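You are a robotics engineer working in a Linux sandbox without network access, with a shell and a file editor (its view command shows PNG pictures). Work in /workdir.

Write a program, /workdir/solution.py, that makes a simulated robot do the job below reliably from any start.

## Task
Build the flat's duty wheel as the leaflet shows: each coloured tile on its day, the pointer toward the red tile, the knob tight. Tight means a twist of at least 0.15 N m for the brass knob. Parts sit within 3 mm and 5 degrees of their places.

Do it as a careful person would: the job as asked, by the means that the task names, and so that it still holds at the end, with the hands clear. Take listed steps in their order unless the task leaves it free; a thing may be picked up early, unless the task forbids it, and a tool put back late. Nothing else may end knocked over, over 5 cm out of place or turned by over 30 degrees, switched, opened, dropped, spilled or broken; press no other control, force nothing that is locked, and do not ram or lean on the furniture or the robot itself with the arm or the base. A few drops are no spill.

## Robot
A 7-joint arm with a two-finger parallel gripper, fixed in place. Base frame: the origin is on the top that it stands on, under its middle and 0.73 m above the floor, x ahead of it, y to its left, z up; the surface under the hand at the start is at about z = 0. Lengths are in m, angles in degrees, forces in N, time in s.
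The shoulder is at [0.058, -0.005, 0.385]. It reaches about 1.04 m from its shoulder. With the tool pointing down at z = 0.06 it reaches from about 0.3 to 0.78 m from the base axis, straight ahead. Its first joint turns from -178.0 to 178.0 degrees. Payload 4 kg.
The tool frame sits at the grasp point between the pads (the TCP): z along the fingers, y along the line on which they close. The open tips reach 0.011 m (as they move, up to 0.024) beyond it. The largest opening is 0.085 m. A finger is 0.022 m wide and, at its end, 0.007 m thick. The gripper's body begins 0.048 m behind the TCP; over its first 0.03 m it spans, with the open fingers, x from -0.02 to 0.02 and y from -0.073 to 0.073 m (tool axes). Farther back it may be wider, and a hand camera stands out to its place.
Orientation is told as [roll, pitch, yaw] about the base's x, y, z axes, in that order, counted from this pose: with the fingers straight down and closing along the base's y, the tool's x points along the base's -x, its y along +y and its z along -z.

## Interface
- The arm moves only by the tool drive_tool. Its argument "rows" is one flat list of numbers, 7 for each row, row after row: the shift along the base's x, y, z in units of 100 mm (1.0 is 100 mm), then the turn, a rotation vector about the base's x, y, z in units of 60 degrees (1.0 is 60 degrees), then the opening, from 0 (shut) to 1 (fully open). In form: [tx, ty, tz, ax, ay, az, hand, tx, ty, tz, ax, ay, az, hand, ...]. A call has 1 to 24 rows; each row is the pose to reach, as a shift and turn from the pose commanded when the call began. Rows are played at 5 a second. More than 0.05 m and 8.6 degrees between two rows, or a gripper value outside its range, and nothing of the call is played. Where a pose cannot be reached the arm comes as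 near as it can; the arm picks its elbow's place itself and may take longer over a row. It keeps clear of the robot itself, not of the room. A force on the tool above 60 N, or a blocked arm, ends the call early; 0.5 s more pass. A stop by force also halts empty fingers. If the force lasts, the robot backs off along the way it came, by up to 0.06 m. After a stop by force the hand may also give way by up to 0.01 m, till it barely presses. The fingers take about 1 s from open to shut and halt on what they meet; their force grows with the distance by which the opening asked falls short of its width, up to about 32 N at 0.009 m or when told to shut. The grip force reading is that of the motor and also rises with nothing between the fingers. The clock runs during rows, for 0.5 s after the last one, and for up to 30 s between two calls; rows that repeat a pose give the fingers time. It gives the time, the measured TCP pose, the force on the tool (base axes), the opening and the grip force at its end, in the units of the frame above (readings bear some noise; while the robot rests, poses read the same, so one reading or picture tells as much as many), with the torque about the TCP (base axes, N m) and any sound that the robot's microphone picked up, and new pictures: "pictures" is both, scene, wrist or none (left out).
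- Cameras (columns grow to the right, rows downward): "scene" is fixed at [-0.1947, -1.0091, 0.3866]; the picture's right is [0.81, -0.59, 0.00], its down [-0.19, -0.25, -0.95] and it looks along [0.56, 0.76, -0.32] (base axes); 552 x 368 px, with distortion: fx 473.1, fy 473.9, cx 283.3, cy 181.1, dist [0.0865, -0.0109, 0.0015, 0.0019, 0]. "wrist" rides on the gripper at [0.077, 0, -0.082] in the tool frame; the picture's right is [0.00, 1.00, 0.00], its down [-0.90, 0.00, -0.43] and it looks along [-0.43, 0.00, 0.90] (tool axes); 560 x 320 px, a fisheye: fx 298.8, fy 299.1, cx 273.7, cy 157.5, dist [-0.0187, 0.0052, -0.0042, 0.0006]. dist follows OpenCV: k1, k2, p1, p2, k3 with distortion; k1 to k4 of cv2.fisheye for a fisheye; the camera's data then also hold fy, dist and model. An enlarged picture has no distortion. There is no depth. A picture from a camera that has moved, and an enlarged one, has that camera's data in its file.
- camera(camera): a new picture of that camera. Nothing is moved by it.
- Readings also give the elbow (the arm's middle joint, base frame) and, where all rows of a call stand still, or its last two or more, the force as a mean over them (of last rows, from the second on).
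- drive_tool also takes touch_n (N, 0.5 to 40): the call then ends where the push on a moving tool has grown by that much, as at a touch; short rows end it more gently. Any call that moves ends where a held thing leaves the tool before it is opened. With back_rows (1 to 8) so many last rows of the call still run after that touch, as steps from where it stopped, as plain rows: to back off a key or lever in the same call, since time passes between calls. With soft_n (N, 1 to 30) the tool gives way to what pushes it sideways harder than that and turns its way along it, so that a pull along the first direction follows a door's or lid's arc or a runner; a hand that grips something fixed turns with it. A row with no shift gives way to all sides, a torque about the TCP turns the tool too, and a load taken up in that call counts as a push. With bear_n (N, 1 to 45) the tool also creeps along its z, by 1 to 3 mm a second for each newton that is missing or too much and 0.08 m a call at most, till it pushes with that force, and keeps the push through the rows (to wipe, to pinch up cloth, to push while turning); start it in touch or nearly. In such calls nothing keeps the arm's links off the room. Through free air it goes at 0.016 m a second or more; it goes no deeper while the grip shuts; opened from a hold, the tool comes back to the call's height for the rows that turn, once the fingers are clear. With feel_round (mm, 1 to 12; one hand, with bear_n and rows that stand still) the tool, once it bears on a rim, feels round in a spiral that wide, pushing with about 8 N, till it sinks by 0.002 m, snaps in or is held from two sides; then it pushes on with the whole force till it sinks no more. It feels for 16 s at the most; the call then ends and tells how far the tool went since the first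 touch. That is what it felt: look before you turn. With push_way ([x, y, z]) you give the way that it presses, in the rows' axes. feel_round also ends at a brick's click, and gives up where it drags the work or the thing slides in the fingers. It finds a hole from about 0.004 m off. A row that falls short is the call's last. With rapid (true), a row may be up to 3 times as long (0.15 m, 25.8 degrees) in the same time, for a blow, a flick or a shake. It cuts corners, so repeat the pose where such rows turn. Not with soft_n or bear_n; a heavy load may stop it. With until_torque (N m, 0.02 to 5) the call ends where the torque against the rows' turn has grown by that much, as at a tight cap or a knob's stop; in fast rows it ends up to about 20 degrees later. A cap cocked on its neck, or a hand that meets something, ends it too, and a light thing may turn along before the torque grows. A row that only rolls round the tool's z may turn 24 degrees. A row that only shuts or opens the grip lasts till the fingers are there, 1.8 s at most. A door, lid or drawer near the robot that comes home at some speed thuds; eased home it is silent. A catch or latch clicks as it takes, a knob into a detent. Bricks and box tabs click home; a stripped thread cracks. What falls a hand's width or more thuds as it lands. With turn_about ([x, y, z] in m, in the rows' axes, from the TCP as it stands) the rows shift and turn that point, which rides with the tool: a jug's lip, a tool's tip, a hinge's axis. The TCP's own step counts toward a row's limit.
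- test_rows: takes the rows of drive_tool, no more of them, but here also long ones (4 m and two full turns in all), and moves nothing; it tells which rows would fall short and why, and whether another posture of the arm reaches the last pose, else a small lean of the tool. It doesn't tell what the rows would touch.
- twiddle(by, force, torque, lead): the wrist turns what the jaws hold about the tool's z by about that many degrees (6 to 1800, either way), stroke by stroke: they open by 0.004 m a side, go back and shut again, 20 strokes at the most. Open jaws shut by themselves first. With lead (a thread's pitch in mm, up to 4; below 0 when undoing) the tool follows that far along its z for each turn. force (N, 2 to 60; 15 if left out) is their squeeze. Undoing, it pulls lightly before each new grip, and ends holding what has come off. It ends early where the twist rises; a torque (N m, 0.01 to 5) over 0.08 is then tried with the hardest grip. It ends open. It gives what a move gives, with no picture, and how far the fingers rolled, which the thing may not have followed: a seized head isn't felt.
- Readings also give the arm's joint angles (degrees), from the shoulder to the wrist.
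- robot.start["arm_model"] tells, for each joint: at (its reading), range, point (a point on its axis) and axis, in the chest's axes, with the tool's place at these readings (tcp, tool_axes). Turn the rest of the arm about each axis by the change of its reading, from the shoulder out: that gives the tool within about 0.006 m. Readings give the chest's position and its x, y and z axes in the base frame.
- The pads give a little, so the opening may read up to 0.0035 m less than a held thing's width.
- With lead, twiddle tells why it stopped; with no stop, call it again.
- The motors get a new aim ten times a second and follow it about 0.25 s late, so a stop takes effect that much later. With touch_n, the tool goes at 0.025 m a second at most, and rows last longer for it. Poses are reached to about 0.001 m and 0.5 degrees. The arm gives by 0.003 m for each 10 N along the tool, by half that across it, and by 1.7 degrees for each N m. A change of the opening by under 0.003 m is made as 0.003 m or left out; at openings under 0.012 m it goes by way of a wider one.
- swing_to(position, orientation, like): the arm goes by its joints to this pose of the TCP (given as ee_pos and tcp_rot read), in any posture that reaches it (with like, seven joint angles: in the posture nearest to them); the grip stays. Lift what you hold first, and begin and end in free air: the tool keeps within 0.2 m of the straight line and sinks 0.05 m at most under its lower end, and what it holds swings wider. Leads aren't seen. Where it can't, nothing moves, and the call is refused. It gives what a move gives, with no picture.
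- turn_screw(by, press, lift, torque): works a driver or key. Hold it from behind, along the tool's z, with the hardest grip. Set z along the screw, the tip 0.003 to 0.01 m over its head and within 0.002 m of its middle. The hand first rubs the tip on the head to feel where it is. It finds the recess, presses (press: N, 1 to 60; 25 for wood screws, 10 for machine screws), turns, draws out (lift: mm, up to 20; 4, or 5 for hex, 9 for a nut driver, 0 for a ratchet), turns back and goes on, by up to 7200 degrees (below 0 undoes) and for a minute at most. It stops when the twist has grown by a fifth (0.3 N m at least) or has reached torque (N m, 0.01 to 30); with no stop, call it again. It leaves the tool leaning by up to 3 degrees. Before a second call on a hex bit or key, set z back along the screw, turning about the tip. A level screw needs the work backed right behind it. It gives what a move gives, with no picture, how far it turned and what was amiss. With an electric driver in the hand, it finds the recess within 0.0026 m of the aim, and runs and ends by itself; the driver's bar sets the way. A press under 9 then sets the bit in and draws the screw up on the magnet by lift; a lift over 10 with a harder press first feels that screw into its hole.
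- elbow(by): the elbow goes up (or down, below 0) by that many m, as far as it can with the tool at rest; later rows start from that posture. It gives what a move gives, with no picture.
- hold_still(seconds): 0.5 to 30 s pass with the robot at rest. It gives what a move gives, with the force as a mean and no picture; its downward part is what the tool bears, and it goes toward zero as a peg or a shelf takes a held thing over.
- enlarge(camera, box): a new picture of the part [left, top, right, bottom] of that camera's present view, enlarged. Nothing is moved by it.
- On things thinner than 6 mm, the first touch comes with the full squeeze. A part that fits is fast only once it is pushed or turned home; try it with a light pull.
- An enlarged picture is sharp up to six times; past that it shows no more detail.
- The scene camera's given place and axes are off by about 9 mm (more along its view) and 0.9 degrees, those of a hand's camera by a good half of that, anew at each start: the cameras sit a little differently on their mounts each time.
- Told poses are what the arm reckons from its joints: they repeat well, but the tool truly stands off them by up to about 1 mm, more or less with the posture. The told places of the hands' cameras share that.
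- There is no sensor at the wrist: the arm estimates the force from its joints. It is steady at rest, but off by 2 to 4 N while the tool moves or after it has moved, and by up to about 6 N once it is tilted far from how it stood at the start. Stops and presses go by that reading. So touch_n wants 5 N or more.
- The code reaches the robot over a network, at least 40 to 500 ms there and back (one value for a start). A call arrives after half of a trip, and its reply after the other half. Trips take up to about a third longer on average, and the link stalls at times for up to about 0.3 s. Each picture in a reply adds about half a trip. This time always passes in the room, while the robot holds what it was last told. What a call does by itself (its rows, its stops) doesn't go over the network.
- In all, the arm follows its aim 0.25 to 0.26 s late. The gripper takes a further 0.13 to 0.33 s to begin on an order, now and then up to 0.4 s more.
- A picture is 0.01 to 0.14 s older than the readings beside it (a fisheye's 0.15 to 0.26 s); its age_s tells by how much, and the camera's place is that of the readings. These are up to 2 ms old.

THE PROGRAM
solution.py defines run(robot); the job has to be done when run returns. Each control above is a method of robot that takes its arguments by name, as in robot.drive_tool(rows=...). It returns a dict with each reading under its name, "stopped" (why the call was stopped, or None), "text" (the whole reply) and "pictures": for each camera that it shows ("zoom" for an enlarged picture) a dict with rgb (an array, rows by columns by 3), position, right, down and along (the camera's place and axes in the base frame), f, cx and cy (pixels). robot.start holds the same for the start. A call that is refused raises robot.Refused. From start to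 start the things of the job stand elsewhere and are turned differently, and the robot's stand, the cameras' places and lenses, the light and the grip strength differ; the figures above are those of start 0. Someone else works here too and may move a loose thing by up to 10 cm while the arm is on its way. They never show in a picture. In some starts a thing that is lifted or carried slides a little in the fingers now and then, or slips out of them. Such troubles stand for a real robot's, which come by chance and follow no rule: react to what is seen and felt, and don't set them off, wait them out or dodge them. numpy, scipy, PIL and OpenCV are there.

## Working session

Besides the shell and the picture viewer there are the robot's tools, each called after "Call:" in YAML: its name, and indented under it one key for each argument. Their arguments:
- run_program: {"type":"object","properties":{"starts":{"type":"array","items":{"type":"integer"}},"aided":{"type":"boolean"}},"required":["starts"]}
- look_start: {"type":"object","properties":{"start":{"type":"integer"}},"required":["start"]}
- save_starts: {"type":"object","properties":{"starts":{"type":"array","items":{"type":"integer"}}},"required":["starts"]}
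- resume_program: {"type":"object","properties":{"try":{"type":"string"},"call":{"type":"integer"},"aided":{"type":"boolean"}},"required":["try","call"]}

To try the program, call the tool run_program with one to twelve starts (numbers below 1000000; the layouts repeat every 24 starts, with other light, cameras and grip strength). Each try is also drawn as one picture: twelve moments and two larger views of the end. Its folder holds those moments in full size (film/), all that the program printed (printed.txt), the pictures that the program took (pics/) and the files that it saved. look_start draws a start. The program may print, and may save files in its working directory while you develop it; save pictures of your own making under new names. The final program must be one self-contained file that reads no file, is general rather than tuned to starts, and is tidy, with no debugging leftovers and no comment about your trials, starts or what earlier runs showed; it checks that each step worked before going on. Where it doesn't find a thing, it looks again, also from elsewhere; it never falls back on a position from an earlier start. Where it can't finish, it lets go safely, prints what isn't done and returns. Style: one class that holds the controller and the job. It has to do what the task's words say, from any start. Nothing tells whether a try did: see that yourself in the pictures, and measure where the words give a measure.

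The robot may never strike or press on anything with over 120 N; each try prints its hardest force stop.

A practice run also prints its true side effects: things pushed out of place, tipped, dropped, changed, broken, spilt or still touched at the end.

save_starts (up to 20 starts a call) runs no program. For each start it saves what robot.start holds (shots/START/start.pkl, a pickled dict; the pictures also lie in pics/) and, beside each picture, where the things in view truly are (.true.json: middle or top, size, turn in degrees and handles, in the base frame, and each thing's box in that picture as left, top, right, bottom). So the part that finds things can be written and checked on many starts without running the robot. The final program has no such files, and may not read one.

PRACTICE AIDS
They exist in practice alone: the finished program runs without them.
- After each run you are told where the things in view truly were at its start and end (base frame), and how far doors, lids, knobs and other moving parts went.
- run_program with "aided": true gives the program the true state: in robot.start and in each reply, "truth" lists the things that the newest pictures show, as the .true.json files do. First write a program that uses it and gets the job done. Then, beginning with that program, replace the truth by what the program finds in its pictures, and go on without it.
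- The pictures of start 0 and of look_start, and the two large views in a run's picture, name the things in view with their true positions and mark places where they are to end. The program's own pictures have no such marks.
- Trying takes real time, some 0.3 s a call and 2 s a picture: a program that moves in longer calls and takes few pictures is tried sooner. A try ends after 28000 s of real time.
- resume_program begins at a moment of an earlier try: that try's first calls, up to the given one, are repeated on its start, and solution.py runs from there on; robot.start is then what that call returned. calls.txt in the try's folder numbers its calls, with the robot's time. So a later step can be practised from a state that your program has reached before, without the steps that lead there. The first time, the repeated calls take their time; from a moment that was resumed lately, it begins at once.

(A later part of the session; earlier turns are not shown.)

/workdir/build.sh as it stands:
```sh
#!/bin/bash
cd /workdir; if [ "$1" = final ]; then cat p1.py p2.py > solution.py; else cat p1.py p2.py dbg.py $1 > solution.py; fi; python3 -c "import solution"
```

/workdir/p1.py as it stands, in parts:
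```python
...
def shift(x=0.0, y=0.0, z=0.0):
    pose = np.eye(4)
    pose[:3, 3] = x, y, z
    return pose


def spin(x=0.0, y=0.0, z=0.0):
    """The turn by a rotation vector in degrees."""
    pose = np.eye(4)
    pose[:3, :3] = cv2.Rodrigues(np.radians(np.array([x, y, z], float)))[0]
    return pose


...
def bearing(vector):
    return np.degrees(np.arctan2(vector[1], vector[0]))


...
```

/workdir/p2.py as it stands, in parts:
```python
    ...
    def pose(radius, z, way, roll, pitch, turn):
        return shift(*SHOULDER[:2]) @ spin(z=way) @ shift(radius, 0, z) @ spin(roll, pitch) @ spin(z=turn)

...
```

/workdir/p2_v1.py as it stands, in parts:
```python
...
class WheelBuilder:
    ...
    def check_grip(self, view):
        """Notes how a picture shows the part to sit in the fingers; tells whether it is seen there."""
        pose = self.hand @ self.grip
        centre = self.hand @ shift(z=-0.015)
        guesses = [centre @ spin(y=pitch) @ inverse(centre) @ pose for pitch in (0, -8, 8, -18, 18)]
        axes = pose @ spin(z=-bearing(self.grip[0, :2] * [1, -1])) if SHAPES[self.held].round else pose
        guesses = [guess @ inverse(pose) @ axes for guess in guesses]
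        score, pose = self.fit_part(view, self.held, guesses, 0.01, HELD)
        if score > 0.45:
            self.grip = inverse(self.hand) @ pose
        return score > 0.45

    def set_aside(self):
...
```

```bash
cd /workdir && sed -n 361,710p p2.py; cat dbg.py
```

```text
        """Looks closely round a spot for a part, however it has come to lie; tells whether it is there."""
        spot = np.r_[spot[:2], 0.03]
        if not self.look_from(spot, 0.32, turn):
            return False
        score, pose = self.fit_any_way(self.look(spot, reach + 0.05), name, spot, reach)
        if score > 0.5:
            self.loose[name] = pose
        return score > 0.5

    def in_sight(self, view, thing, pose):
        points = place(pose, thing.face)
        shown = within(view, project(view, points))
        for where, solid in view.fixed + [(self.wheel, HANGER)]:
            shown &= ~hidden(points, view.pose[:3, 3], where, solid)
        return shown.mean() > 0.7

    def spots(self):
        return [place(self.mat, [*spot, -WHEEL_HEIGHT]) for spot in SPOTS]

    def follow_wheel(self, view, reach):
        """Notes where a picture shows the wheel now; tells whether it is near where it was."""
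        score, pose = self.fit_wheel(view, (0,) if reach < 0.005 else (0, -2, 2, -4, 4), reach)
        if score > 0.5:
            self.wheel = shift(*pose[:2, 3], self.wheel[2, 3]) @ spin(z=bearing(pose[:, 0]))
        return score > 0.5

    # ------------------------------------------------------------ taking parts

    def seat(self, name, grip):
        """A part's seat on the wheel; a round part is turned there to suit the arm."""
        seats = [SEATS[name] @ spin(z=yaw) for yaw in (range(0, 360, 10) if SHAPES[name].round else [0])]
        hands = [self.wheel @ seat @ inverse(grip) for seat in seats]
        return seats[np.argmin([abs(twist(hand)) + 1000 * (not in_reach(hand)) for hand in hands])]

    def grasps(self, name, pose):
        """The grasps of a part that are within reach, easiest first: the hand's pose, and the part's in it."""
        thing, fallen, options = SHAPES[name], slant(pose) > 45, []
        low, middle = thing.band
        yaws, rolls = (0, 180), (0, -5, 5, -10, 10, -15, 15)
        if thing.round:
            first = bearing(pose[2]) if 45 < slant(pose) < 135 else -bearing(pose[:, 0])
            yaws, rolls = first + np.arange(0, 360, 15), (0,)
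        pitches, lifts = (range(-160, 161, 4), (0, -0.2)) if fallen else (range(-40, 41, 4), (0, 0.2))
        for yaw, pitch, roll, lift in product(yaws, pitches, rolls, lifts):
            corner = 0.011 * np.sin(np.radians(abs(pitch)))
            depth = 0.003 if fallen else (middle - low - corner) / np.cos(np.radians(pitch))
            hold = shift(z=middle + lift * thing.height) @ spin(z=yaw) @ spin(y=pitch)
            back = shift(z=fingertip(thing.width) - depth)
            hand = pose @ hold @ spin(x=roll) @ back
            shallow = lift * thing.height + thing.width / 2 * np.sin(np.radians(abs(roll))) - depth > 0.001
            if shallow or not (in_reach(hand) and in_reach(hand @ shift(z=HOVER))):
                continue
            # The pads square the part up as they close, so no roll is left in the grip.
            grip, twists = inverse(hold @ back) @ spin(z=yaw if thing.round else 0), [twist(hand)]
            if not thing.round:
                seated = self.wheel @ SEATS[name] @ inverse(grip)
                twists += [twist(seated) if in_reach(seated) else 1000]
            cost = abs(pitch) / 8 + abs(roll) / 3 + 10 * abs(lift) + slant(hand) / 30
            cost += sum(abs(angle) / 120 + max(0, abs(angle) - 150) / 15 for angle in twists)
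            cost += apart(hand, self.hand)[1] / 60 * (apart(hand, self.hand)[0] < 1.3 * HOVER)
            options.append((cost + sum(2 for other in self.missed if close(hand, other, 0.004, 6)), hand, grip))
        return sorted(options, key=lambda option: option[0])

    def plan_grasp(self, name, pose):
        """The easiest grasp that touches nothing else: the hand's pose, the part's pose in it, the opening."""
        options = [(cost + extra, hand, grip, SHAPES[name].width + room, margin)
                   for cost, hand, grip in self.grasps(name, pose)
                   for extra, room, margin in ((0, 0.016, 0.01), (1.5, 0.008, 0.01), (3, 0.008, 0.003))]
        obstacles = {margin: self.obstacles(name, margin) for margin in (0.01, 0.003)}
        for _, hand, grip, opening, margin in sorted(options, key=lambda option: option[0]):
            hands = [hand @ shift(z=back) for back in (0, 0.015, 0.04, HOVER)] + [shift(z=0.03) @ hand]
            if clear(hand_points(opening), hands, obstacles[margin]):
                return hand, grip, opening
        return None

    def push_clear(self, name):
        """Pushes a part away from what hems it in, with the shut fingertips; tells whether that was done."""
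        thing, pose, obstacles = SHAPES[name], self.loose[name], self.obstacles(name, 0.004)
        middle, edges = place(pose, thing.middle), place(pose, thing.edges[:, :3])
        things = [(where, solid) for where, solid, _ in obstacles if solid is not TABLE and solid is not MAT]
        ways = sorted(np.c_[arc(1, 24), np.zeros(24)],
                      key=lambda way: -min(gap(edges + 0.03 * way, *other) for other in things))
        for way, lean, yaw in product(ways[:12], (0, 20), (90, -90, 0, 180)):
            tip = middle - way * (((middle - edges) @ way).max() + 0.014)
            hand = shift(*tip) @ tipped(lean, bearing(way)) @ spin(z=bearing(way) + yaw) @ shift(z=fingertip(0))
            hands = [shift(z=HOVER) @ hand, hand, shift(*0.04 * way) @ hand]
            if (all(map(in_reach, hands)) and abs(twist(hand)) < 150 and clear(hand_points(0), hands, obstacles)
                    and self.travel(hands[0])):
                self.set_jaws(0)
                if self.move(hand, 0.005, touch_n=6):
                    self.move(hands[2], 0.005, touch_n=8)
                self.back_off()
                return self.hunt(name, middle + 0.03 * way, 0.045)
        return False

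    def close_in(self, name):
        """Hovers over a part till the picture and the planned grasp agree; None if it isn't there."""
        thing, grasp = SHAPES[name], self.plan_grasp(name, self.loose[name])
        for _ in range(6):
            pose, self.jaws = self.loose[name], WIDEST
            middle = place(pose, thing.middle)
            if not (self.travel(grasp[0] @ shift(z=HOVER)) if grasp else self.look_from(middle, 0.22, off=25)):
                return None
            view = self.look(middle, thing.radius + 0.022)
            guesses = [pose] + [turned(pose, tipped(*tilt)) for tilt in product((12, 24), range(0, 360, 45))]
            score, pose = self.fit_loose(view, name, guesses, 0.015)
            if score < (0.8 if thing.round else 0.6):
                score, pose = max((score, pose), self.fit_any_way(view, name, middle, 0.02), key=lambda fit: fit[0])
            if score < (0.62 if thing.round else 0.55):
                return None
            self.loose[name] = refine(view, thing, level(pose), UNTILTED)[1] if slant(pose) < thing.doubt else pose
            grasp = self.plan_grasp(name, self.loose[name])
            if grasp is None:
                if not self.push_clear(name):
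                    return None
                grasp = self.plan_grasp(name, self.loose[name])
            elif close(self.aim, grasp[0] @ shift(z=HOVER), 0.01, 6):
                return grasp
        return None

    def approach(self, name):
        """Finds a part, wherever it is now, and hovers over it; gives the grasp."""
        grasp = name in self.loose and self.close_in(name)
        if grasp:
            return grasp
        last = self.loose.get(name, self.wheel)[:3, 3]
        spots = [last] + sorted(self.spots(), key=lambda spot: np.linalg.norm(spot - last))
        for turn, spot in product((0, 70), spots):
            self.loose.pop(name, None)
            if spot is not last:
                self.survey(spot, turn)
            near, reach = (self.loose[name][:3, 3], 0.045) if name in self.loose else (spot, 0.125)
            grasp = self.hunt(name, near, reach, turn) and self.close_in(name)
            if grasp:
                return grasp
        raise RuntimeError(f"the {name} was not found where the fingers can take it")

    def take(self, name):
        """Grips a part and lifts it; tells whether the hand holds it."""
        hand, grip, self.jaws = self.approach(name)
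        if not (self.move(hand @ shift(z=0.03), 0.012) and self.move(hand, 0.005, touch_n=8)):
            self.missed.append(hand)
            self.back_off()
            return False
        self.set_jaws(SHAPES[name].width - 0.012)
        self.held, self.grip, self.origin = name, grip, self.loose.pop(name)
        if not self.holding():
            self.missed.append(hand)
        elif not self.move(self.skimming(self.aim), 0.005, touch_n=8) and self.holding():
            self.missed.append(hand)  # it is caught on something
            self.move(hand, 0.005, touch_n=8)
            self.let_go()
            return False
        return self.keeps_hold()

    def keeps_hold(self):
        """Whether the part is still in the hand; if not, it is looked for below."""
        if self.holding():
            return True
        name = self.held
        self.let_go()
        self.hunt(name, self.loose[name][:3, 3], 0.045)
        return False

    def let_go(self):
        """Opens a little and backs away from the part."""
        pose = self.hand @ self.grip
        self.set_jaws(max(self.reading["opening"], SHAPES[self.held].width) + 0.008)
        self.loose[self.held], self.held = pose, None
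        self.back_off()

    def check_grip(self, view):
        """Notes how a picture shows the part to sit in the fingers; tells whether it is seen there."""
        thing, known = SHAPES[self.held], self.hand @ self.grip
        pivot = self.hand @ shift(z=-0.015)
        guesses = [pivot @ spin(y=pitch) @ inverse(pivot) @ known for pitch in (0, -8, 8, -18, 18)]
        score, pose = self.fit_part(view, self.held, guesses, 0.01, HELD)
        if score < 0.45:
            return False
        if slant(inverse(known) @ pose) < thing.doubt:
            pose = refine(view, thing, shift(*(pose - known)[:3, 3]) @ known, UNTILTED)[1]
        self.grip = inverse(self.hand) @ pose
        return True

    def set_aside(self, room=0.19):
        """Sets the held part down on the mat, so far from the stud: upright if the hand can lean that far."""
        thing, centre = SHAPES[self.held], self.wheel[:3, 3]
        taken = [pose[:3, 3] for pose in (*self.loose.values(), self.sticks) if pose is not None]
        spots = [place(self.mat, [x, y, -WHEEL_HEIGHT])
                 for x, y in product(np.arange(-0.1, 0.11, 0.025), np.arange(-0.36, 0.37, 0.03))]
        spots = [spot for spot in spots
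                 if 0.32 < np.linalg.norm((spot - SHOULDER)[:2]) < 0.6 and np.linalg.norm(spot - centre) > room
                 and all(np.linalg.norm(spot - other) > 0.11 for other in taken)]
        spots = sorted(spots, key=lambda spot: np.linalg.norm(spot - self.hand[:3, 3]))[:12]
        sides = [shift(z=thing.width / 2) @ spin(y=turn) @ shift(*-thing.middle) for turn in (90, -90) if thing.round]
        hands = []
        for rest, spot in product([np.eye(4)] + sides, spots):
            # With the jaws closing toward the arm, and a top that points away from the wheel, it is easy to take again.
            poses = [shift(*spot) @ spin(z=azimuth(spot) + yaw) @ rest for yaw in (90, -90, 60, -60, 120, -120, 0)]
            hands += [pose @ inverse(self.grip) for pose in poses if pose[:2, 2] @ (spot - centre)[:2] >= 0]
        points, obstacles = hand_points(thing.width + 0.008), self.obstacles(self.held)
        hand = next((hand for hand in hands if in_reach(hand) and abs(twist(hand)) < 150
                     and clear(points, [hand, hand @ shift(z=HOVER)], obstacles)), self.origin @ inverse(self.grip))
        self.travel(self.skimming(hand))
        if self.keeps_hold():
            self.move(shift(z=-0.012) @ hand, 0.003, touch_n=6)
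            self.let_go()

    # ------------------------------------------------------------ fitting parts

    def over_seat(self, seat, height):
        """The hand's pose that holds its part so far over a seat; the knob is held plumb, to be turned."""
        goal = self.wheel @ shift(z=height) @ seat
        hand = goal @ inverse(self.grip)
        if self.held == "knob":
            hand = shift(*(goal - level(hand) @ self.grip)[:3, 3]) @ level(hand)
        return hand

    def is_cocked(self):
        """Whether the held part sits too crooked in the fingers to be fitted so."""
        return slant(self.grip) > (3 if self.held == "knob" else 30)

    def height_over(self, seat):
        return (inverse(self.wheel @ seat) @ self.hand @ self.grip)[2, 3]

    def line_up(self, seat, height):
        """Brings the held part so far over its seat; tells whether picture and aim agree there."""
        self.travel(self.over_seat(seat, height))
        for _ in range(5):
            if not self.keeps_hold():
                return False
            view = self.look(place(self.hand, [0, 0, -0.02]))
            if not (self.check_grip(view) and self.follow_wheel(view, 0.02)) or self.is_cocked():
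                return False
            if close(self.aim, self.over_seat(seat, height), 0.0015, 1.5):
                return True
            self.move(self.over_seat(seat, height), 0.012)
        return False

    def push_home(self):
        """Lowers the held part onto its seat; where it catches, it is raised and tried a little aside."""
        seat = self.seat(self.held, self.grip)
        entry = (PIN_HEIGHT if self.held in COLOURS else STUD_HEIGHT) - seat[2, 3]
        home = THREAD_LENGTH if self.held == "knob" else 0.0
        for _ in range(2):
            if not self.line_up(seat, entry + 0.007):
                return False
            height, centre, asides = entry + 0.002, np.zeros(2), list(ASIDES)
            while asides:
                aside = centre + asides.pop(0)
                self.move(shift(*aside) @ self.over_seat(seat, height + 0.002))
                unhindered = self.move(shift(*aside) @ self.over_seat(seat, home - 0.008), 0.002, touch_n=6)
                if not self.keeps_hold() or unhindered:
                    return False
                before, height = height, self.height_over(seat)
                if height < home + min(0.004, (entry - home) / 2):
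                    self.wheel = shift(z=(height - home) / 2 if self.held in COLOURS else 0) @ self.wheel
                    return True
                if height < before - 0.004:
                    centre, asides = aside, list(ASIDES[1:])
            self.move(self.over_seat(seat, entry + 0.007), 0.005)
        return False

    def sits_right(self, name):
        """Whether a new picture shows a part down on its seat and turned as it should be."""
        thing = SHAPES[name]
        view = self.look(place(self.wheel @ SEATS[name], thing.middle))
        self.follow_wheel(view, 0.008)
        seat = self.wheel @ SEATS[name]
        score, pose = self.fit_part(view, name, [seat], 0.004, SEATED)
        sight = place(seat, thing.middle) - view.pose[:3, 3]
        off = place(pose, thing.middle) - place(seat, thing.middle)
        across = np.linalg.norm(np.cross(off, sight)) / np.linalg.norm(sight)
        return (score > 0.5 and across < 0.0022 and np.linalg.norm(off) < 0.007
                and (thing.round or abs(bearing((inverse(seat) @ pose)[:, 0])) < 3))

    def tighten(self):
        """Screws the knob down; tells whether the twist rose, which it may only do at the thread's end."""
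        turn = 0.0
        for _ in range(6):
            self.note(self.robot.twiddle(by=720, force=15, torque=TIGHT, lead=1000 * THREAD_PITCH))
            self.jaws = self.reading["opening"]
            turn += self.reading["fingers rolled"]
            if "torque asked" in (self.reading["stopped"] or ""):
                if turn / 360 * THREAD_PITCH > 0.7 * THREAD_LENGTH:
                    return True
                self.let_go()
                raise RuntimeError("the knob jammed before it was down")
        return False

    def fit(self, name):
        """Puts one part on the wheel."""
        self.missed = []
        for _ in range(12):
            if not self.take(name):
                continue
            if not self.is_cocked() and self.push_home():
                tight = name == "knob" and self.tighten()
                self.let_go()
                if tight or self.sits_right(name):
                    if name == "knob" and not tight:
                        raise RuntimeError("the knob is down, but does not get tight")
                    del self.loose[name]
                    self.seated.append(name)
                    return
            elif self.held and self.is_cocked():
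                self.set_aside()
            elif self.held:
                self.set_aside(room=0.27)  # the wheel may not be where it was
                self.find_wheel()
        raise RuntimeError(f"the {name} would not go on")

    def build(self):
        self.rise_to(0.36)
        for swing in (0, 20, -20, 10):
            self.find_wheel()
            if self.calibrate(swing):
                break
        else:
            raise RuntimeError("the views of the wheel do not agree")
        self.find_surroundings()
        for spot in self.spots()[:5]:
            if len(self.loose) < len(ORDER):
                self.survey(spot)
        self.sticks = self.loose.get("pointer")
        for name in ORDER:
            self.fit(name)
        if not self.sits_right("pointer"):
            self.find_wheel()  # it may have turned with the knob
            if not self.sits_right("pointer"):
                self.seated.remove("pointer")
                raise RuntimeError("the pointer is not seen to point at the red tile")

    def run(self):
        try:
            self.build()
        except (RuntimeError, self.robot.Refused) as trouble:
            left = [name for name in ORDER if name not in self.seated]
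            print(f"Not finished: {trouble}. Still to do: {', '.join(left)}.")
            if self.held:
                self.set_aside()
        self.rise_to(0.22)


def run(robot):
    WheelBuilder(robot).run()


# ======== DEBUG TAIL ========
import pickle as _pk, time as _tm, os as _os
np.set_printoptions(precision=2, suppress=True, linewidth=200)
_LOG = []
_print = print
_OUT = []
def print(*a):
    _OUT.append(' '.join(str(x) for x in a)); open('log.txt', 'a').write(_OUT[-1] + '\n')
    if _OUT[-1].startswith(('END', 'Not fin')): _print(_OUT[-1])
def _f(P): return f"[{P[0,3]*1e3:.1f} {P[1,3]*1e3:.1f} {P[2,3]*1e3:.1f} y{bearing(P[:,0]):.1f} t{slant(P):.1f}]"
def _wrap(nm, post):
    fn = getattr(WheelBuilder, nm)
    def w(self, *a, **k):
        r = fn(self, *a, **k); post(self, r, *a, **k); return r
    setattr(WheelBuilder, nm, w)
def _play(s, r, poses, **o):
    R = s.reading; d, a = apart(s.hand, poses[-1])
    print(f"    t{R['clock']:.0f} play n{len(poses)} {o or ''} {_f(s.hand)} err {d*1e3:.1f} {a:.1f} F{R['contact_force']} o{R['opening']} j7 {R['joint angles'][6]}", '' if r else 'STOP ' + str(R['stopped']))
_wrap('play', _play)
def _look(s, v, *a, **k):
    v.n = len(_LOG); _LOG.append(dict(rgb=v.rgb.astype(np.uint8), view={k: x for k, x in vars(v).items() if k != 'rgb'}, fits=[], hand=s.hand, held=s.held, grip=s.grip, wheel=s.wheel, seated=list(s.seated)))
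_wrap('look', _look)
def _fw(s, r, v, *a, **k):
    _LOG[v.n]['fits'].append(('wheel', r[0], r[1], v.blockers)); print(f"  #{v.n} wheel {r[0]:.2f} {_f(r[1])}")
_wrap('fit_wheel', _fw)
def _fp(s, r, v, name, *a, **k):
    _LOG[v.n]['fits'].append((name, r[0], r[1], v.blockers))
    print(f"  #{v.n} {name} {r[0]:.2f} {_f(r[1])} {name_of(v, SHAPES[name], r[1])}", ('inhand ' + _f(inverse(s.hand) @ r[1]) + ' was ' + _f(s.grip)) if s.held == name else '', 'seat ' + _f(inverse(s.wheel @ SEATS[name]) @ r[1]) if apart(s.wheel, r[1])[0] < 0.11 else '')
_wrap('fit_part', _fp)
_wrap('survey', lambda s, r, *a, **k: print(f'  #{len(_LOG)-1} survey', {n: _f(p) for n, p in s.loose.items()}))
_wrap('calibrate', lambda s, r, *a: print('calibrate', r, s.mount[:3, 3] * 1e3, rotation_vector(s.mount), _f(s.wheel)))
_wrap('plan_grasp', lambda s, r, n, *a: print('  plan', n, r and (_f(r[0]), round(twist(r[0])), _f(r[1]), round(r[2], 3))))
for _n in ('take', 'push_home', 'sits_right', 'line_up', 'tighten', 'set_aside', 'find_wheel', 'fit', 'hunt'):
    _wrap(_n, lambda s, r, *a, _n=_n, **k: print(('!! ' if r is not None and not r else '') + _n, [x for x in a if isinstance(x, str)], r, f"t{s.reading['clock']:.0f}"))
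_wrap('height_over', lambda s, r, *a: print(f'  height_over', s.held, 'off(hand)', (level(s.hand)[:3,:3].T @ (s.hand @ s.grip - s.wheel @ a[0])[:3,3])[:2]*1e3, f'{r*1e3:.1f}'))
def run(robot):
    tw = robot.twiddle
    b = WheelBuilder(robot)
    def twd(**k):
        r = tw(**k); print('  twiddle', k, r['stopped'], {q: r.get(q) for q in ('fingers rolled', 'strokes', 'ee_pos', 'tcp_rot', 'opening', 'clock', 'contact_force')}, [l for l in r['text'].split('\n') if 'sound' in l or 'heard' in l]); return r
    try: robot.twiddle = twd
    except Exception as e: print(e)
    try: b.run()
    finally: _pk.dump(_LOG, open('log.pkl', 'wb')); print('END t', b.reading['clock'], 'seated', len(b.seated))
_wrap('check_grip', lambda s, r, *a: print('  grip', r, _f(s.grip)))


_wrap('push_clear', lambda s, r, n: print('!! push', n, r, _f(s.loose[n])))
_wrap('unwind', lambda s, r: print('!! unwind', s.reading['joint angles'], _f(s.hand)))
_note = WheelBuilder.note
def _capped(s, R, aim=None):
    if R['clock'] > 2600: raise SystemError('dev cap')
    _note(s, R, aim)
WheelBuilder.note = _capped
```

```bash
cd /workdir && python3 - <<'E'
s=open('p2.py').read()
old='''        if score > 0.5:
            self.wheel = shift(*pose[:2, 3], self.wheel[2, 3]) @ spin(z=bearing(pose[:, 0]))
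        return score > 0.5
'''
new='''        if score > 0.45:
            self.wheel = shift(*pose[:2, 3], self.wheel[2, 3]) @ spin(z=bearing(pose[:, 0]))
        return score > 0.45
'''
assert s.count(old)==1
open('p2.py','w').write(s.replace(old,new))
E
cp p1.py p1_v4e.py; cp p2.py p2_v4e.py; ./build.sh; cat summ.py; ls runs | tail -12
```

```text
import sys,glob,re
for run in sys.argv[1:]:
  for d in sorted(glob.glob(f'runs/{run}_*'),key=lambda d:int(d.split('start')[1])):
    t=open(d+'/log.txt').read().split('\n'); taps={}
    for l in t:
        if 'height_over' in l: taps.setdefault(l.split()[1],[]).append(l.split()[-1])
    print('==',d[5:],[l[:90] for l in t if l.startswith(('END','Not fin','Traceback'))], ' '.join(f"{n}:{len(h)}" for n,h in taps.items() if len(h)>1))
    ev=[f"{i+1}:"+re.sub(r"\['|'\]| False|\[\]| t\d+$|np.float64",'',l[3:70]) for i,l in enumerate(t) if l.startswith('!!') and 'push_home' not in l]
    ev+=[f"{i+1}:"+('SLIP' if 'left the tool' in l else 'STOP'+l.split('STOP')[1][:50]) for i,l in enumerate(t) if 'STOP' in l and 'as was asked' not in l]
    if ev: print('   ','|'.join(ev)[:900])
020_start46
020_start47
021_start38
021_start40
021_start41
021_start42
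022_start48
022_start62
022_start67
022_start69
022_start70
022_start71
```

Call:
run_program:
  starts: [69,48,73,77,81,85]
  aided: true

```text
start 69: the program ran to its end; ended at 581 s after 221 calls; force stops 0; side effects: none; picture: runs/023_start69/film.png
truly, at the start (base frame, m): red duty tile middle [0.436, -0.455, 0.016], turned -78.0 degrees; blue duty tile middle [0.285, 0.144, 0.016], turned -155.0 degrees; white duty tile middle [0.268, -0.595, 0.016], turned 124.0 degrees; green duty tile middle [0.427, -0.087, 0.016], turned -123.0 degrees; orange duty tile middle [0.435, 0.076, 0.016], turned -144.0 degrees; purple duty tile middle [0.285, -0.475, 0.016], turned -99.0 degrees; yellow duty tile middle [0.285, -0.075, 0.016], turned -87.0 degrees; wooden collar middle [0.105, -0.358, 0.009], turned 175.0 degrees; black pointer middle [0.195, -0.592, 0.023], turned -180.0 degrees; brass knob middle [0.185, 0.035, 0.021], turned -90.0 degrees; duty wheel base middle [0.309, -0.275, 0.037], turned -90.0 degrees; grey craft mat middle [0.295, -0.275, 0.009], turned -90.0 degrees; pizza box lid flap middle [0.3, -0.59, -0.13], turned to 0.0 degrees (shut 90.0, open 0.0); duty wheel leaflet middle [0.642, -0.209, 0.133], turned -89.0 degrees
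truly, at the end (base frame, m): red duty tile middle [0.365, -0.275, 0.034], turned -89.0 degrees; blue duty tile middle [0.339, -0.329, 0.034], turned -142.0 degrees; white duty tile middle [0.279, -0.343, 0.034], turned 167.0 degrees; green duty tile middle [0.232, -0.305, 0.034], turned 115.0 degrees; orange duty tile middle [0.233, -0.244, 0.034], turned 64.0 degrees; purple duty tile middle [0.28, -0.207, 0.034], turned 13.0 degrees; yellow duty tile middle [0.339, -0.22, 0.034], turned -38.0 degrees; wooden collar middle [0.295, -0.274, 0.035], turned -143.0 degrees; black pointer middle [0.312, -0.274, 0.049], turned -90.0 degrees; brass knob middle [0.295, -0.275, 0.067], turned -165.0 degrees; duty wheel base middle [0.309, -0.275, 0.037], turned -90.0 degrees; grey craft mat middle [0.295, -0.275, 0.009], turned -90.0 degrees; duty wheel leaflet middle [0.642, -0.209, 0.133], turned -89.0 degrees
truly, parts that move: pizza box lid flap turns from 90 (shut) to 0 (open) degrees: 0 at the start, 0 to 0 on the way, 0 at the end
END t 580.6 seated 10

start 48: the program ran to its end; ended at 529 s after 198 calls; force stops 0; side effects: none; picture: runs/023_start48/film.png
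truly, at the start (base frame, m): red duty tile middle [0.38, -0.525, 0.016], turned -82.0 degrees; blue duty tile middle [0.285, 0.005, 0.016], turned -102.0 degrees; white duty tile middle [0.321, -0.65, 0.016], turned -12.0 degrees; green duty tile middle [0.38, -0.125, 0.016], turned -76.0 degrees; orange duty tile middle [0.433, 0.019, 0.016], turned 123.0 degrees; purple duty tile middle [0.285, -0.525, 0.016], turned -99.0 degrees; yellow duty tile middle [0.285, -0.125, 0.016], turned -87.0 degrees; wooden collar middle [0.059, -0.312, 0.009], turned -150.0 degrees; black pointer middle [0.195, -0.642, 0.023], turned -180.0 degrees; brass knob middle [0.185, -0.015, 0.021], turned -90.0 degrees; duty wheel base middle [0.309, -0.325, 0.037], turned -90.0 degrees; grey craft mat middle [0.295, -0.325, 0.009], turned -90.0 degrees; duty wheel leaflet middle [0.604, -0.382, 0.133], turned -82.0 degrees
truly, at the end (base frame, m): red duty tile middle [0.365, -0.325, 0.034], turned -90.0 degrees; blue duty tile middle [0.339, -0.38, 0.034], turned -142.0 degrees; white duty tile middle [0.279, -0.393, 0.034], turned 167.0 degrees; green duty tile middle [0.232, -0.355, 0.034], turned 115.0 degrees; orange duty tile middle [0.233, -0.295, 0.034], turned 64.0 degrees; purple duty tile middle [0.28, -0.257, 0.034], turned 12.0 degrees; yellow duty tile middle [0.339, -0.27, 0.034], turned -38.0 degrees; wooden collar middle [0.296, -0.325, 0.035], turned -109.0 degrees; black pointer middle [0.312, -0.325, 0.049], turned -90.0 degrees; brass knob middle [0.295, -0.325, 0.067], turned -138.0 degrees; duty wheel base middle [0.309, -0.325, 0.037], turned -90.0 degrees; grey craft mat middle [0.295, -0.325, 0.009], turned -90.0 degrees; duty wheel leaflet middle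 [0.604, -0.382, 0.133], turned -82.0 degrees
END t 528.6 seated 10

start 73: the program ran to its end; ended at 506 s after 188 calls; force stops 0; side effects: none; picture: runs/023_start73/film.png
truly, at the start (base frame, m): red duty tile middle [0.43, -0.535, 0.016], turned 144.0 degrees; blue duty tile middle [0.294, -0.027, 0.016], turned 17.0 degrees; white duty tile middle [0.325, -0.658, 0.016], turned 41.0 degrees; green duty tile middle [0.402, -0.127, 0.016], turned 180.0 degrees; orange duty tile middle [0.407, 0.028, 0.016], turned -87.0 degrees; purple duty tile middle [0.285, -0.525, 0.016], turned -99.0 degrees; yellow duty tile middle [0.285, -0.125, 0.016], turned -87.0 degrees; wooden collar middle [0.185, -0.125, 0.017], turned -90.0 degrees; black pointer middle [0.195, -0.642, 0.023], turned -180.0 degrees; brass knob middle [0.185, -0.015, 0.021], turned -90.0 degrees
truly, at the end (base frame, m): red duty tile middle [0.365, -0.325, 0.034], turned -90.0 degrees; blue duty tile middle [0.339, -0.379, 0.034], turned -141.0 degrees; white duty tile middle [0.28, -0.393, 0.034], turned 167.0 degrees; green duty tile middle [0.233, -0.355, 0.034], turned 116.0 degrees; orange duty tile middle [0.232, -0.294, 0.034], turned 64.0 degrees; purple duty tile middle [0.28, -0.257, 0.034], turned 13.0 degrees; yellow duty tile middle [0.339, -0.27, 0.034], turned -38.0 degrees; wooden collar middle [0.296, -0.325, 0.035], turned -94.0 degrees; black pointer middle [0.312, -0.325, 0.049], turned -90.0 degrees; brass knob middle [0.295, -0.325, 0.067], turned -132.0 degrees; duty wheel base middle [0.309, -0.325, 0.037], turned -90.0 degrees; grey craft mat middle [0.295, -0.325, 0.009], turned -90.0 degrees; duty wheel leaflet middle [0.637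, -0.411, 0.133], turned -85.0 degrees
END t 506.2 seated 10

start 77: the program ran to its end; ended at 544 s after 196 calls; force stops 0; side effects: none; picture: runs/023_start77/film.png
truly, at the start (base frame, m): red duty tile middle [0.38, -0.525, 0.016], turned -82.0 degrees; blue duty tile middle [0.295, 0.091, 0.016], turned 119.0 degrees; white duty tile middle [0.281, -0.654, 0.016], turned 138.0 degrees; green duty tile middle [0.38, -0.125, 0.016], turned -76.0 degrees; orange duty tile middle [0.476, 0.015, 0.013], turned -48.0 degrees; purple duty tile middle [0.285, -0.525, 0.016], turned -99.0 degrees; yellow duty tile middle [0.285, -0.125, 0.016], turned -87.0 degrees; wooden collar middle [0.185, -0.125, 0.017], turned -90.0 degrees; black pointer middle [0.195, -0.642, 0.023], turned -180.0 degrees; brass knob middle [0.185, -0.015, 0.021], turned -90.0 degrees; duty wheel leaflet middle [0.628, -0.316, 0.133], turned -76.0 degrees
truly, at the end (base frame, m): red duty tile middle [0.365, -0.325, 0.034], turned -90.0 degrees; blue duty tile middle [0.338, -0.38, 0.034], turned -142.0 degrees; white duty tile middle [0.279, -0.393, 0.034], turned 167.0 degrees; green duty tile middle [0.232, -0.355, 0.034], turned 115.0 degrees; orange duty tile middle [0.232, -0.295, 0.034], turned 64.0 degrees; purple duty tile middle [0.28, -0.257, 0.034], turned 13.0 degrees; yellow duty tile middle [0.338, -0.271, 0.034], turned -39.0 degrees; wooden collar middle [0.295, -0.325, 0.035], turned -96.0 degrees; black pointer middle [0.312, -0.326, 0.049], turned -90.0 degrees; brass knob middle [0.295, -0.325, 0.067], turned -138.0 degrees; duty wheel base middle [0.308, -0.325, 0.037], turned -90.0 degrees; grey craft mat middle [0.295,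 -0.325, 0.009], turned -90.0 degrees; duty wheel leaflet middle [0.628, -0.316, 0.133], turned -76.0 degrees
END t 543.6 seated 10

start 81: the program ran to its end; ended at 496 s after 182 calls; force stops 0; side effects: none; picture: runs/023_start81/film.png
truly, at the start (base frame, m): red duty tile middle [0.681, -0.077, 0.016], turned -79.0 degrees; blue duty tile middle [0.243, 0.195, 0.016], turned 148.0 degrees; white duty tile middle [0.653, -0.254, 0.016], turned 151.0 degrees; green duty tile middle [0.426, 0.206, 0.016], turned -134.0 degrees; orange duty tile middle [0.291, 0.322, 0.016], turned 37.0 degrees; purple duty tile middle [0.573, -0.17, 0.016], turned -54.0 degrees; yellow duty tile middle [0.327, 0.137, 0.016], turned -149.0 degrees; wooden collar middle [0.368, -0.181, 0.017], turned 3.0 degrees; black pointer middle [0.592, -0.316, 0.023], turned -135.0 degrees; brass knob middle [0.141, 0.12, 0.021], turned -45.0 degrees; duty wheel base middle [0.448, -0.012, 0.037], turned -45.0 degrees; grey craft mat middle [0.438, -0.021, 0.009], turned -45.0 degrees
truly, at the end (base frame, m): red duty tile middle [0.488, 0.028, 0.034], turned -45.0 degrees; blue duty tile middle [0.508, -0.029, 0.034], turned -97.0 degrees; white duty tile middle [0.476, -0.08, 0.034], turned -148.0 degrees; green duty tile middle [0.415, -0.087, 0.034], turned 161.0 degrees; orange duty tile middle [0.373, -0.045, 0.034], turned 110.0 degrees; purple duty tile middle [0.379, 0.016, 0.034], turned 58.0 degrees; yellow duty tile middle [0.431, 0.048, 0.034], turned 6.0 degrees; wooden collar middle [0.439, -0.021, 0.035], turned 27.0 degrees; black pointer middle [0.45, -0.01, 0.049], turned -45.0 degrees; brass knob middle [0.438, -0.021, 0.067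], turned -42.0 degrees; duty wheel base middle [0.448, -0.012, 0.037], turned -45.0 degrees; grey craft mat middle [0.438, -0.021, 0.009], turned -45.0 degrees; duty wheel leaflet middle [0.682, 0.225, 0.133], turned -39.0 degrees
END t 496.2 seated 10

start 85: the program ran to its end; ended at 565 s after 212 calls; force stops 0; side effects: none; picture: runs/023_start85/film.png
truly, at the start (base frame, m): red duty tile middle [0.418, -0.523, 0.016], turned 141.0 degrees; blue duty tile middle [0.285, 0.005, 0.016], turned -102.0 degrees; white duty tile middle [0.452, -0.622, 0.016], turned -25.0 degrees; green duty tile middle [0.431, -0.138, 0.016], turned 17.0 degrees; orange duty tile middle [0.472, 0.041, 0.013], turned 147.0 degrees; purple duty tile middle [0.285, -0.525, 0.016], turned -99.0 degrees; yellow duty tile middle [0.289, -0.148, 0.016], turned 100.0 degrees; wooden collar middle [0.185, -0.125, 0.017], turned -90.0 degrees; black pointer middle [0.195, -0.642, 0.023], turned -180.0 degrees; brass knob middle [0.185, -0.015, 0.021], turned -90.0 degrees; duty wheel base middle [0.309, -0.325, 0.037], turned -90.0 degrees; grey craft mat middle [0.295, -0.325, 0.009], turned -90.0 degrees
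truly, at the end (base frame, m): red duty tile middle [0.365, -0.325, 0.034], turned -90.0 degrees; blue duty tile middle [0.338, -0.379, 0.034], turned -142.0 degrees; white duty tile middle [0.28, -0.392, 0.034], turned 167.0 degrees; green duty tile middle [0.232, -0.355, 0.034], turned 116.0 degrees; orange duty tile middle [0.233, -0.294, 0.034], turned 64.0 degrees; purple duty tile middle [0.28, -0.257, 0.034], turned 13.0 degrees; yellow duty tile middle [0.339, -0.27, 0.034], turned -39.0 degrees; wooden collar middle [0.296, -0.325, 0.035], turned -101.0 degrees; black pointer middle [0.313, -0.323, 0.049], turned -83.0 degrees; brass knob middle [0.295, -0.325, 0.067], turned -140.0 degrees; duty wheel base middle [0.309, -0.325, 0.037], turned -90.0 degrees; grey craft mat middle [0.295, -0.325, 0.009], turned -90.0 degrees; duty wheel leaflet middle [0.634, -0.342, 0.133], turned -85.0 degrees
Not finished: the pointer is not seen to point at the red tile. Still to do: pointer.
END t 564.4 seated 9
```

```bash
cd /workdir; python3 summ.py 023; n=$(grep -n "fit \['collar'\]" runs/023_start85/log.txt | cut -d: -f1); tail -n +$n runs/023_start85/log.txt | cut -c1-230
```

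```text
== 023_start48 ['END t 528.6 seated 10'] pointer:2
    42:hunt red|43:take red
== 023_start69 ['END t 580.6 seated 10'] 
    68:take blue|251:take collar|272:take collar|60:SLIP|240:SLIP
== 023_start73 ['END t 506.2 seated 10'] pointer:2
== 023_start77 ['END t 543.6 seated 10'] pointer:2
== 023_start81 ['END t 496.2 seated 10'] 
== 023_start85 ['Not finished: the pointer is not seen to point at the red tile. Still to do: pointer.', 'END t 564.4 seated 9'] 
    100:take white|355:sits_right pointer|362:sits_right pointer|92:SLIP
fit ['collar'] None t288
  plan pointer ('[194.0 -627.2 39.6 y-90.9 t0.0]', -13, '[0.0 0.0 -26.4 y0.0 t0.0]', 0.044)
    t291 play n9  [193.4 -628.4 114.6 y-91.0 t0.1] err 1.4 0.2 F[2.9, -1.9, 0.8] o0.0848 j7 -30.8 
  #46 pointer 0.82 [196.6 -628.4 17.6 y-90.1 t3.0] pointer  
  plan pointer ('[196.6 -629.0 45.1 y-90.0 t0.0]', -12, '[0.0 0.0 -26.4 y0.0 t0.0]', 0.044)
    t293 play n5  [196.9 -629.2 74.5 y-89.9 t0.1] err 0.6 0.1 F[1.5, -0.5, 0.7] o0.044 j7 -31.1 
    t295 play n7 {'touch_n': 8} [196.7 -629.1 44.8 y-89.9 t0.1] err 0.3 0.1 F[1.1, -0.3, 1.9] o0.044 j7 -31.2 
    t297 play n2  [196.7 -629.0 44.7 y-89.9 t0.1] err 0.3 0.1 F[1.3, -0.1, 1.9] o0.028 j7 -31.2 
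    t299 play n6 {'touch_n': 8} [196.8 -628.8 66.1 y-89.9 t0.1] err 0.3 0.1 F[0.0, -0.6, 1.3] o0.028 j7 -30.9 
take ['pointer'] True t299
    t304 play n20  [301.3 -323.8 99.3 y-0.3 t0.1] err 0.7 0.1 F[1.3, -1.1, 1.8] o0.028 j7 -2.3 
  #47 pointer 0.80 [304.4 -323.8 73.8 y-1.1 t0.4] pointer inhand [3.1 0.1 -25.5 y-0.8 t0.5] was [0.0 0.0 -26.4 y0.0 t0.0] seat [2.7 0.6 28.9 y-0.9 t0.4]
  grip True [3.2 0.0 -25.3 y-0.8 t0.0]
  #47 wheel 0.68 [296.0 -324.2 26.2 y-0.5 t0.1]
    t305 play n2  [299.3 -324.0 98.0 y0.2 t0.0] err 0.7 0.1 F[0.9, -0.5, 1.1] o0.028 j7 -1.8 
  #48 pointer 0.81 [302.4 -324.0 72.6 y-0.6 t0.3] pointer inhand [3.1 0.0 -25.4 y-0.8 t0.3] was [3.2 0.0 -25.3 y-0.8 t0.0] seat [0.4 0.3 27.7 y-0.1 t0.3]
  grip True [3.1 0.0 -25.3 y-0.8 t0.0]
  #48 wheel 0.68 [296.1 -324.3 26.3 y-0.5 t0.0]
line_up [] True t305
    t307 play n2  [299.2 -324.7 94.8 y0.2 t0.1] err 0.6 0.1 F[0.4, -0.9, 1.8] o0.028 j7 -2.1 
    t311 play n18 {'touch_n': 6} [299.0 -324.6 70.7 y0.2 t0.0] err 8.5 0.1 F[1.8, 0.4, 4.1] o0.028 j7 -5.3 STOP stopped in row 15: the force on the tool changed by as much as was asked; the commanded pose now lies on the row's lin
  height_over pointer off(hand) [ 0.05 -0.21] 0.5
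push_home [] True t311
    t312 play n2  [299.1 -324.6 70.6 y0.2 t0.0] err 0.1 0.0 F[1.7, 0.3, 3.6] o0.036 j7 -5.3 
    t314 play n5  [298.6 -324.4 146.3 y0.2 t0.1] err 0.8 0.1 F[2.2, -2.2, 3.2] o0.036 j7 3.2 
  #49 wheel 0.71 [296.0 -323.8 26.2 y-0.4 t0.1]
  #49 pointer 0.76 [301.4 -324.0 45.0 y-0.7 t0.2] pointer  seat [-0.6 -0.2 0.1 y-0.3 t0.2]
sits_right ['pointer'] True t314
fit ['pointer'] None t314
  plan knob ('[188.0 -10.4 35.4 y0.0 t24.0]', 5, '[7.7 0.0 -35.3 y-0.0 t24.0]', 0.048)
    t318 play n12  [217.3 -10.0 103.6 y0.1 t24.0] err 1.3 0.1 F[1.9, -1.7, 0.0] o0.0848 j7 -54.5 
  #50 knob 0.82 [185.3 -14.9 8.7 y-2.7 t0.8] knob  
  plan knob ('[192.9 -14.8 44.1 y-0.0 t24.1]', 6, '[7.7 0.0 -35.3 y0.0 t24.0]', 0.048)
    t319 play n3  [223.9 -14.8 113.0 y0.1 t23.9] err 0.6 0.2 F[0.9, 0.3, -1.0] o0.0848 j7 -51.5 
  #51 knob 0.80 [185.1 -14.8 8.7 y0.2 t0.8] knob  
  #51 knob 0.83 [185.2 -14.7 8.8 y-0.1 t0.8] knob  
  #51 knob 0.54 [192.1 -12.5 9.6 y-1.7 t14.7] knob  
  #51 knob 0.55 [178.4 -15.3 11.0 y-5.0 t31.3] knob  
  #51 knob 0.62 [173.3 -13.2 13.0 y0.3 t44.4] knob  
  #51 knob 0.51 [171.3 -4.2 16.2 y22.9 t63.6] knob  
  #51 knob 0.55 [162.8 -13.7 21.1 y61.6 t87.1] knob  
  #51 knob 0.47 [184.7 -14.2 44.2 y-179.5 t177.9] knob  
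  plan knob ('[192.8 -14.6 44.2 y-0.0 t24.1]', 6, '[7.7 0.0 -35.3 y-0.0 t24.0]', 0.048)
    t325 play n5  [204.8 -14.3 70.9 y0.1 t23.9] err 0.8 0.3 F[0.2, -1.1, -0.4] o0.048 j7 -61.4 
    t327 play n7 {'touch_n': 8} [192.6 -14.5 44.8 y0.1 t23.9] err 0.7 0.3 F[1.9, -1.1, 1.5] o0.048 j7 -69.9 
    t328 play n2  [192.8 -14.6 43.7 y0.1 t23.9] err 0.7 0.1 F[1.8, -1.2, 1.2] o0.032 j7 -70.1 
    t330 play n5 {'touch_n': 8} [192.9 -14.7 60.9 y0.1 t23.9] err 0.5 0.1 F[0.0, -1.0, -1.0] o0.032 j7 -66.0 
take ['knob'] True t330
    t333 play n12  [375.0 -77.4 60.1 y74.7 t24.2] err 0.6 0.3 F[0.4, -0.7, -0.2] o0.032 j7 -6.4 
    t336 play n11 {'touch_n': 6} [374.7 -77.2 43.7 y74.7 t24.2] err 11.7 0.3 F[0.8, -1.3, 1.9] o0.032 j7 -8.7 STOP stopped in row 8: the force on the tool changed by as much as was asked; the commanded pose now lies on the row's l
    t337 play n2  [374.7 -77.2 43.7 y75.2 t24.2] err 0.0 0.5 F[1.4, -1.9, 1.9] o0.04 j7 -8.6 
    t339 play n5  [382.6 -47.5 112.3 y75.2 t24.2] err 0.2 0.3 F[0.4, -1.9, -0.6] o0.04 j7 0.2 
set_aside [] None t339
  plan knob ('[372.8 -84.3 41.3 y60.0 t0.2]', 75, '[0.0 0.0 -33.0 y0.0 t0.0]', 0.048)
    t341 play n5  [373.2 -84.2 115.7 y59.9 t0.3] err 0.7 0.2 F[3.0, -0.6, -0.6] o0.0852 j7 8.6 
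  #52 knob 0.89 [373.4 -84.0 8.7 y74.8 t0.8] knob  
  plan knob ('[373.7 -83.8 41.9 y60.0 t0.0]', 75, '[0.0 0.0 -33.0 y0.0 t0.0]', 0.048)
    t343 play n5  [372.8 -83.3 71.8 y59.9 t0.2] err 1.0 0.3 F[0.4, 1.2, 1.9] o0.0484 j7 -1.1 
    t345 play n7 {'touch_n': 8} [373.5 -83.9 41.5 y59.9 t0.2] err 0.4 0.3 F[3.0, -0.9, 0.1] o0.0484 j7 -8.9 
    t347 play n2  [373.6 -83.8 41.7 y59.9 t0.2] err 0.1 0.3 F[2.6, -0.7, 0.4] o0.0308 j7 -9.3 
    t349 play n5 {'touch_n': 8} [373.3 -83.7 58.1 y59.9 t0.2] err 0.3 0.2 F[1.4, 0.7, -2.0] o0.0308 j7 -4.8 
take ['knob'] True t349
    t353 play n16  [295.9 -324.3 106.6 y-50.4 t0.1] err 0.8 0.1 F[3.0, -0.5, -0.5] o0.0308 j7 -36.9 
  #53 knob 0.71 [295.0 -323.1 73.3 y-50.3 t1.2] knob inhand [-1.5 0.1 -33.3 y0.1 t1.1] was [0.0 0.0 -33.0 y0.0 t0.0] seat [-1.0 0.7 18.4 y-49.9 t1.2]
  grip True [-1.4 0.4 -33.2 y0.9 t0.0]
  #53 wheel 0.71 [295.9 -324.1 26.2 y-0.4 t0.0]
    t354 play n2  [297.0 -325.4 106.1 y-51.2 t0.1] err 0.6 0.2 F[4.1, -0.5, -0.2] o0.0308 j7 -37.3 
  #54 knob 0.69 [295.9 -324.4 73.0 y-50.5 t1.3] knob inhand [-1.5 -0.1 -33.1 y0.7 t1.2] was [-1.4 0.4 -33.2 y0.9 t0.0] seat [0.0 -0.3 18.1 y-50.0 t1.3]
  grip True [-1.4 0.2 -33.1 y0.3 t0.1]
  #54 wheel 0.71 [295.7 -324.0 26.3 y-0.5 t0.1]
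line_up [] True t354
    t356 play n2  [296.8 -325.5 102.7 y-50.7 t0.1] err 0.5 0.1 F[1.9, -1.2, 0.2] o0.0308 j7 -37.3 
    t358 play n9 {'touch_n': 6} [296.6 -325.1 94.7 y-50.7 t0.0] err 7.2 0.0 F[0.8, -1.3, 2.4] o0.0308 j7 -37.8 STOP stopped in row 7: the force on the tool changed by as much as was asked; the commanded pose now lies on the row's 
  height_over knob off(hand) [-0.03  0.13] 6.7
push_home [] True t358
  twiddle {'by': 720, 'force': 15, 'torque': 0.25, 'lead': 1.25} None {'fingers rolled': 720.0, 'strokes': 5, 'ee_pos': [0.2958, -0.3239, 0.0922], 'tcp_rot': [0.0, 0.5, -51.2], 'opening': 0.0472, 'clock': 409.8, 'contact_force': [
  twiddle {'by': 720, 'force': 15, 'torque': 0.25, 'lead': 1.25} None {'fingers rolled': 720.0, 'strokes': 5, 'ee_pos': [0.2962, -0.3242, 0.0883], 'tcp_rot': [0.1, 0.4, -52.0], 'opening': 0.0472, 'clock': 473.0, 'contact_force': [
  twiddle {'by': 720, 'force': 15, 'torque': 0.25, 'lead': 1.25} None {'fingers rolled': 720.0, 'strokes': 5, 'ee_pos': [0.2959, -0.3241, 0.0855], 'tcp_rot': [0.1, 0.4, -51.9], 'opening': 0.0472, 'clock': 535.1, 'contact_force': [
  twiddle {'by': 720, 'force': 15, 'torque': 0.25, 'lead': 1.25} the twist at the wrist rose to the torque asked for {'fingers rolled': 2.0, 'strokes': 2, 'ee_pos': [0.2959, -0.3241, 0.0854], 'tcp_rot': [0.1, 0.4, -65.8], 'opening
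tighten [] True t548
    t550 play n2  [295.9 -324.1 85.3 y114.2 t0.4] err 0.1 0.0 F[1.2, -1.2, 0.4] o0.054 j7 -132.3 
    t551 play n5  [296.3 -324.0 160.4 y114.2 t0.4] err 0.7 0.0 F[1.3, 0.5, -0.7] o0.054 j7 -140.9 
fit ['knob'] None t551
  #55 wheel 0.82 [297.0 -322.6 25.4 y-0.8 t0.1]
  #55 pointer 0.64 [302.6 -321.4 45.2 y5.7 t0.2] None  seat [-0.4 1.3 0.3 y6.5 t0.2]
!! sits_right ['pointer'] False t551
    t559 play n27  [319.9 -353.5 400.5 y-53.6 t17.6] err 0.4 0.3 F[3.2, 1.0, 1.0] o0.0852 j7 5.7 
    t561 play n6  [308.7 -333.7 221.2 y-53.3 t11.3] err 0.8 0.2 F[1.0, 0.0, 0.7] o0.0852 j7 21.1 
  #57 wheel 0.76 [296.5 -323.0 26.2 y-0.5 t0.2]
find_wheel [] None t561
  #58 wheel 0.76 [296.5 -323.0 26.1 y-0.5 t0.1]
  #58 pointer 0.64 [303.4 -321.6 41.8 y5.5 t0.1] None  seat [0.9 1.5 -2.4 y5.9 t0.1]
!! sits_right ['pointer'] False t561
Not finished: the pointer is not seen to point at the red tile. Still to do: pointer.
    t564 play n2  [308.8 -333.7 221.4 y-53.3 t11.3] err 0.4 0.2 F[1.1, 0.1, 1.0] o0.0852 j7 21.1 
END t 564.4 seated 9
```

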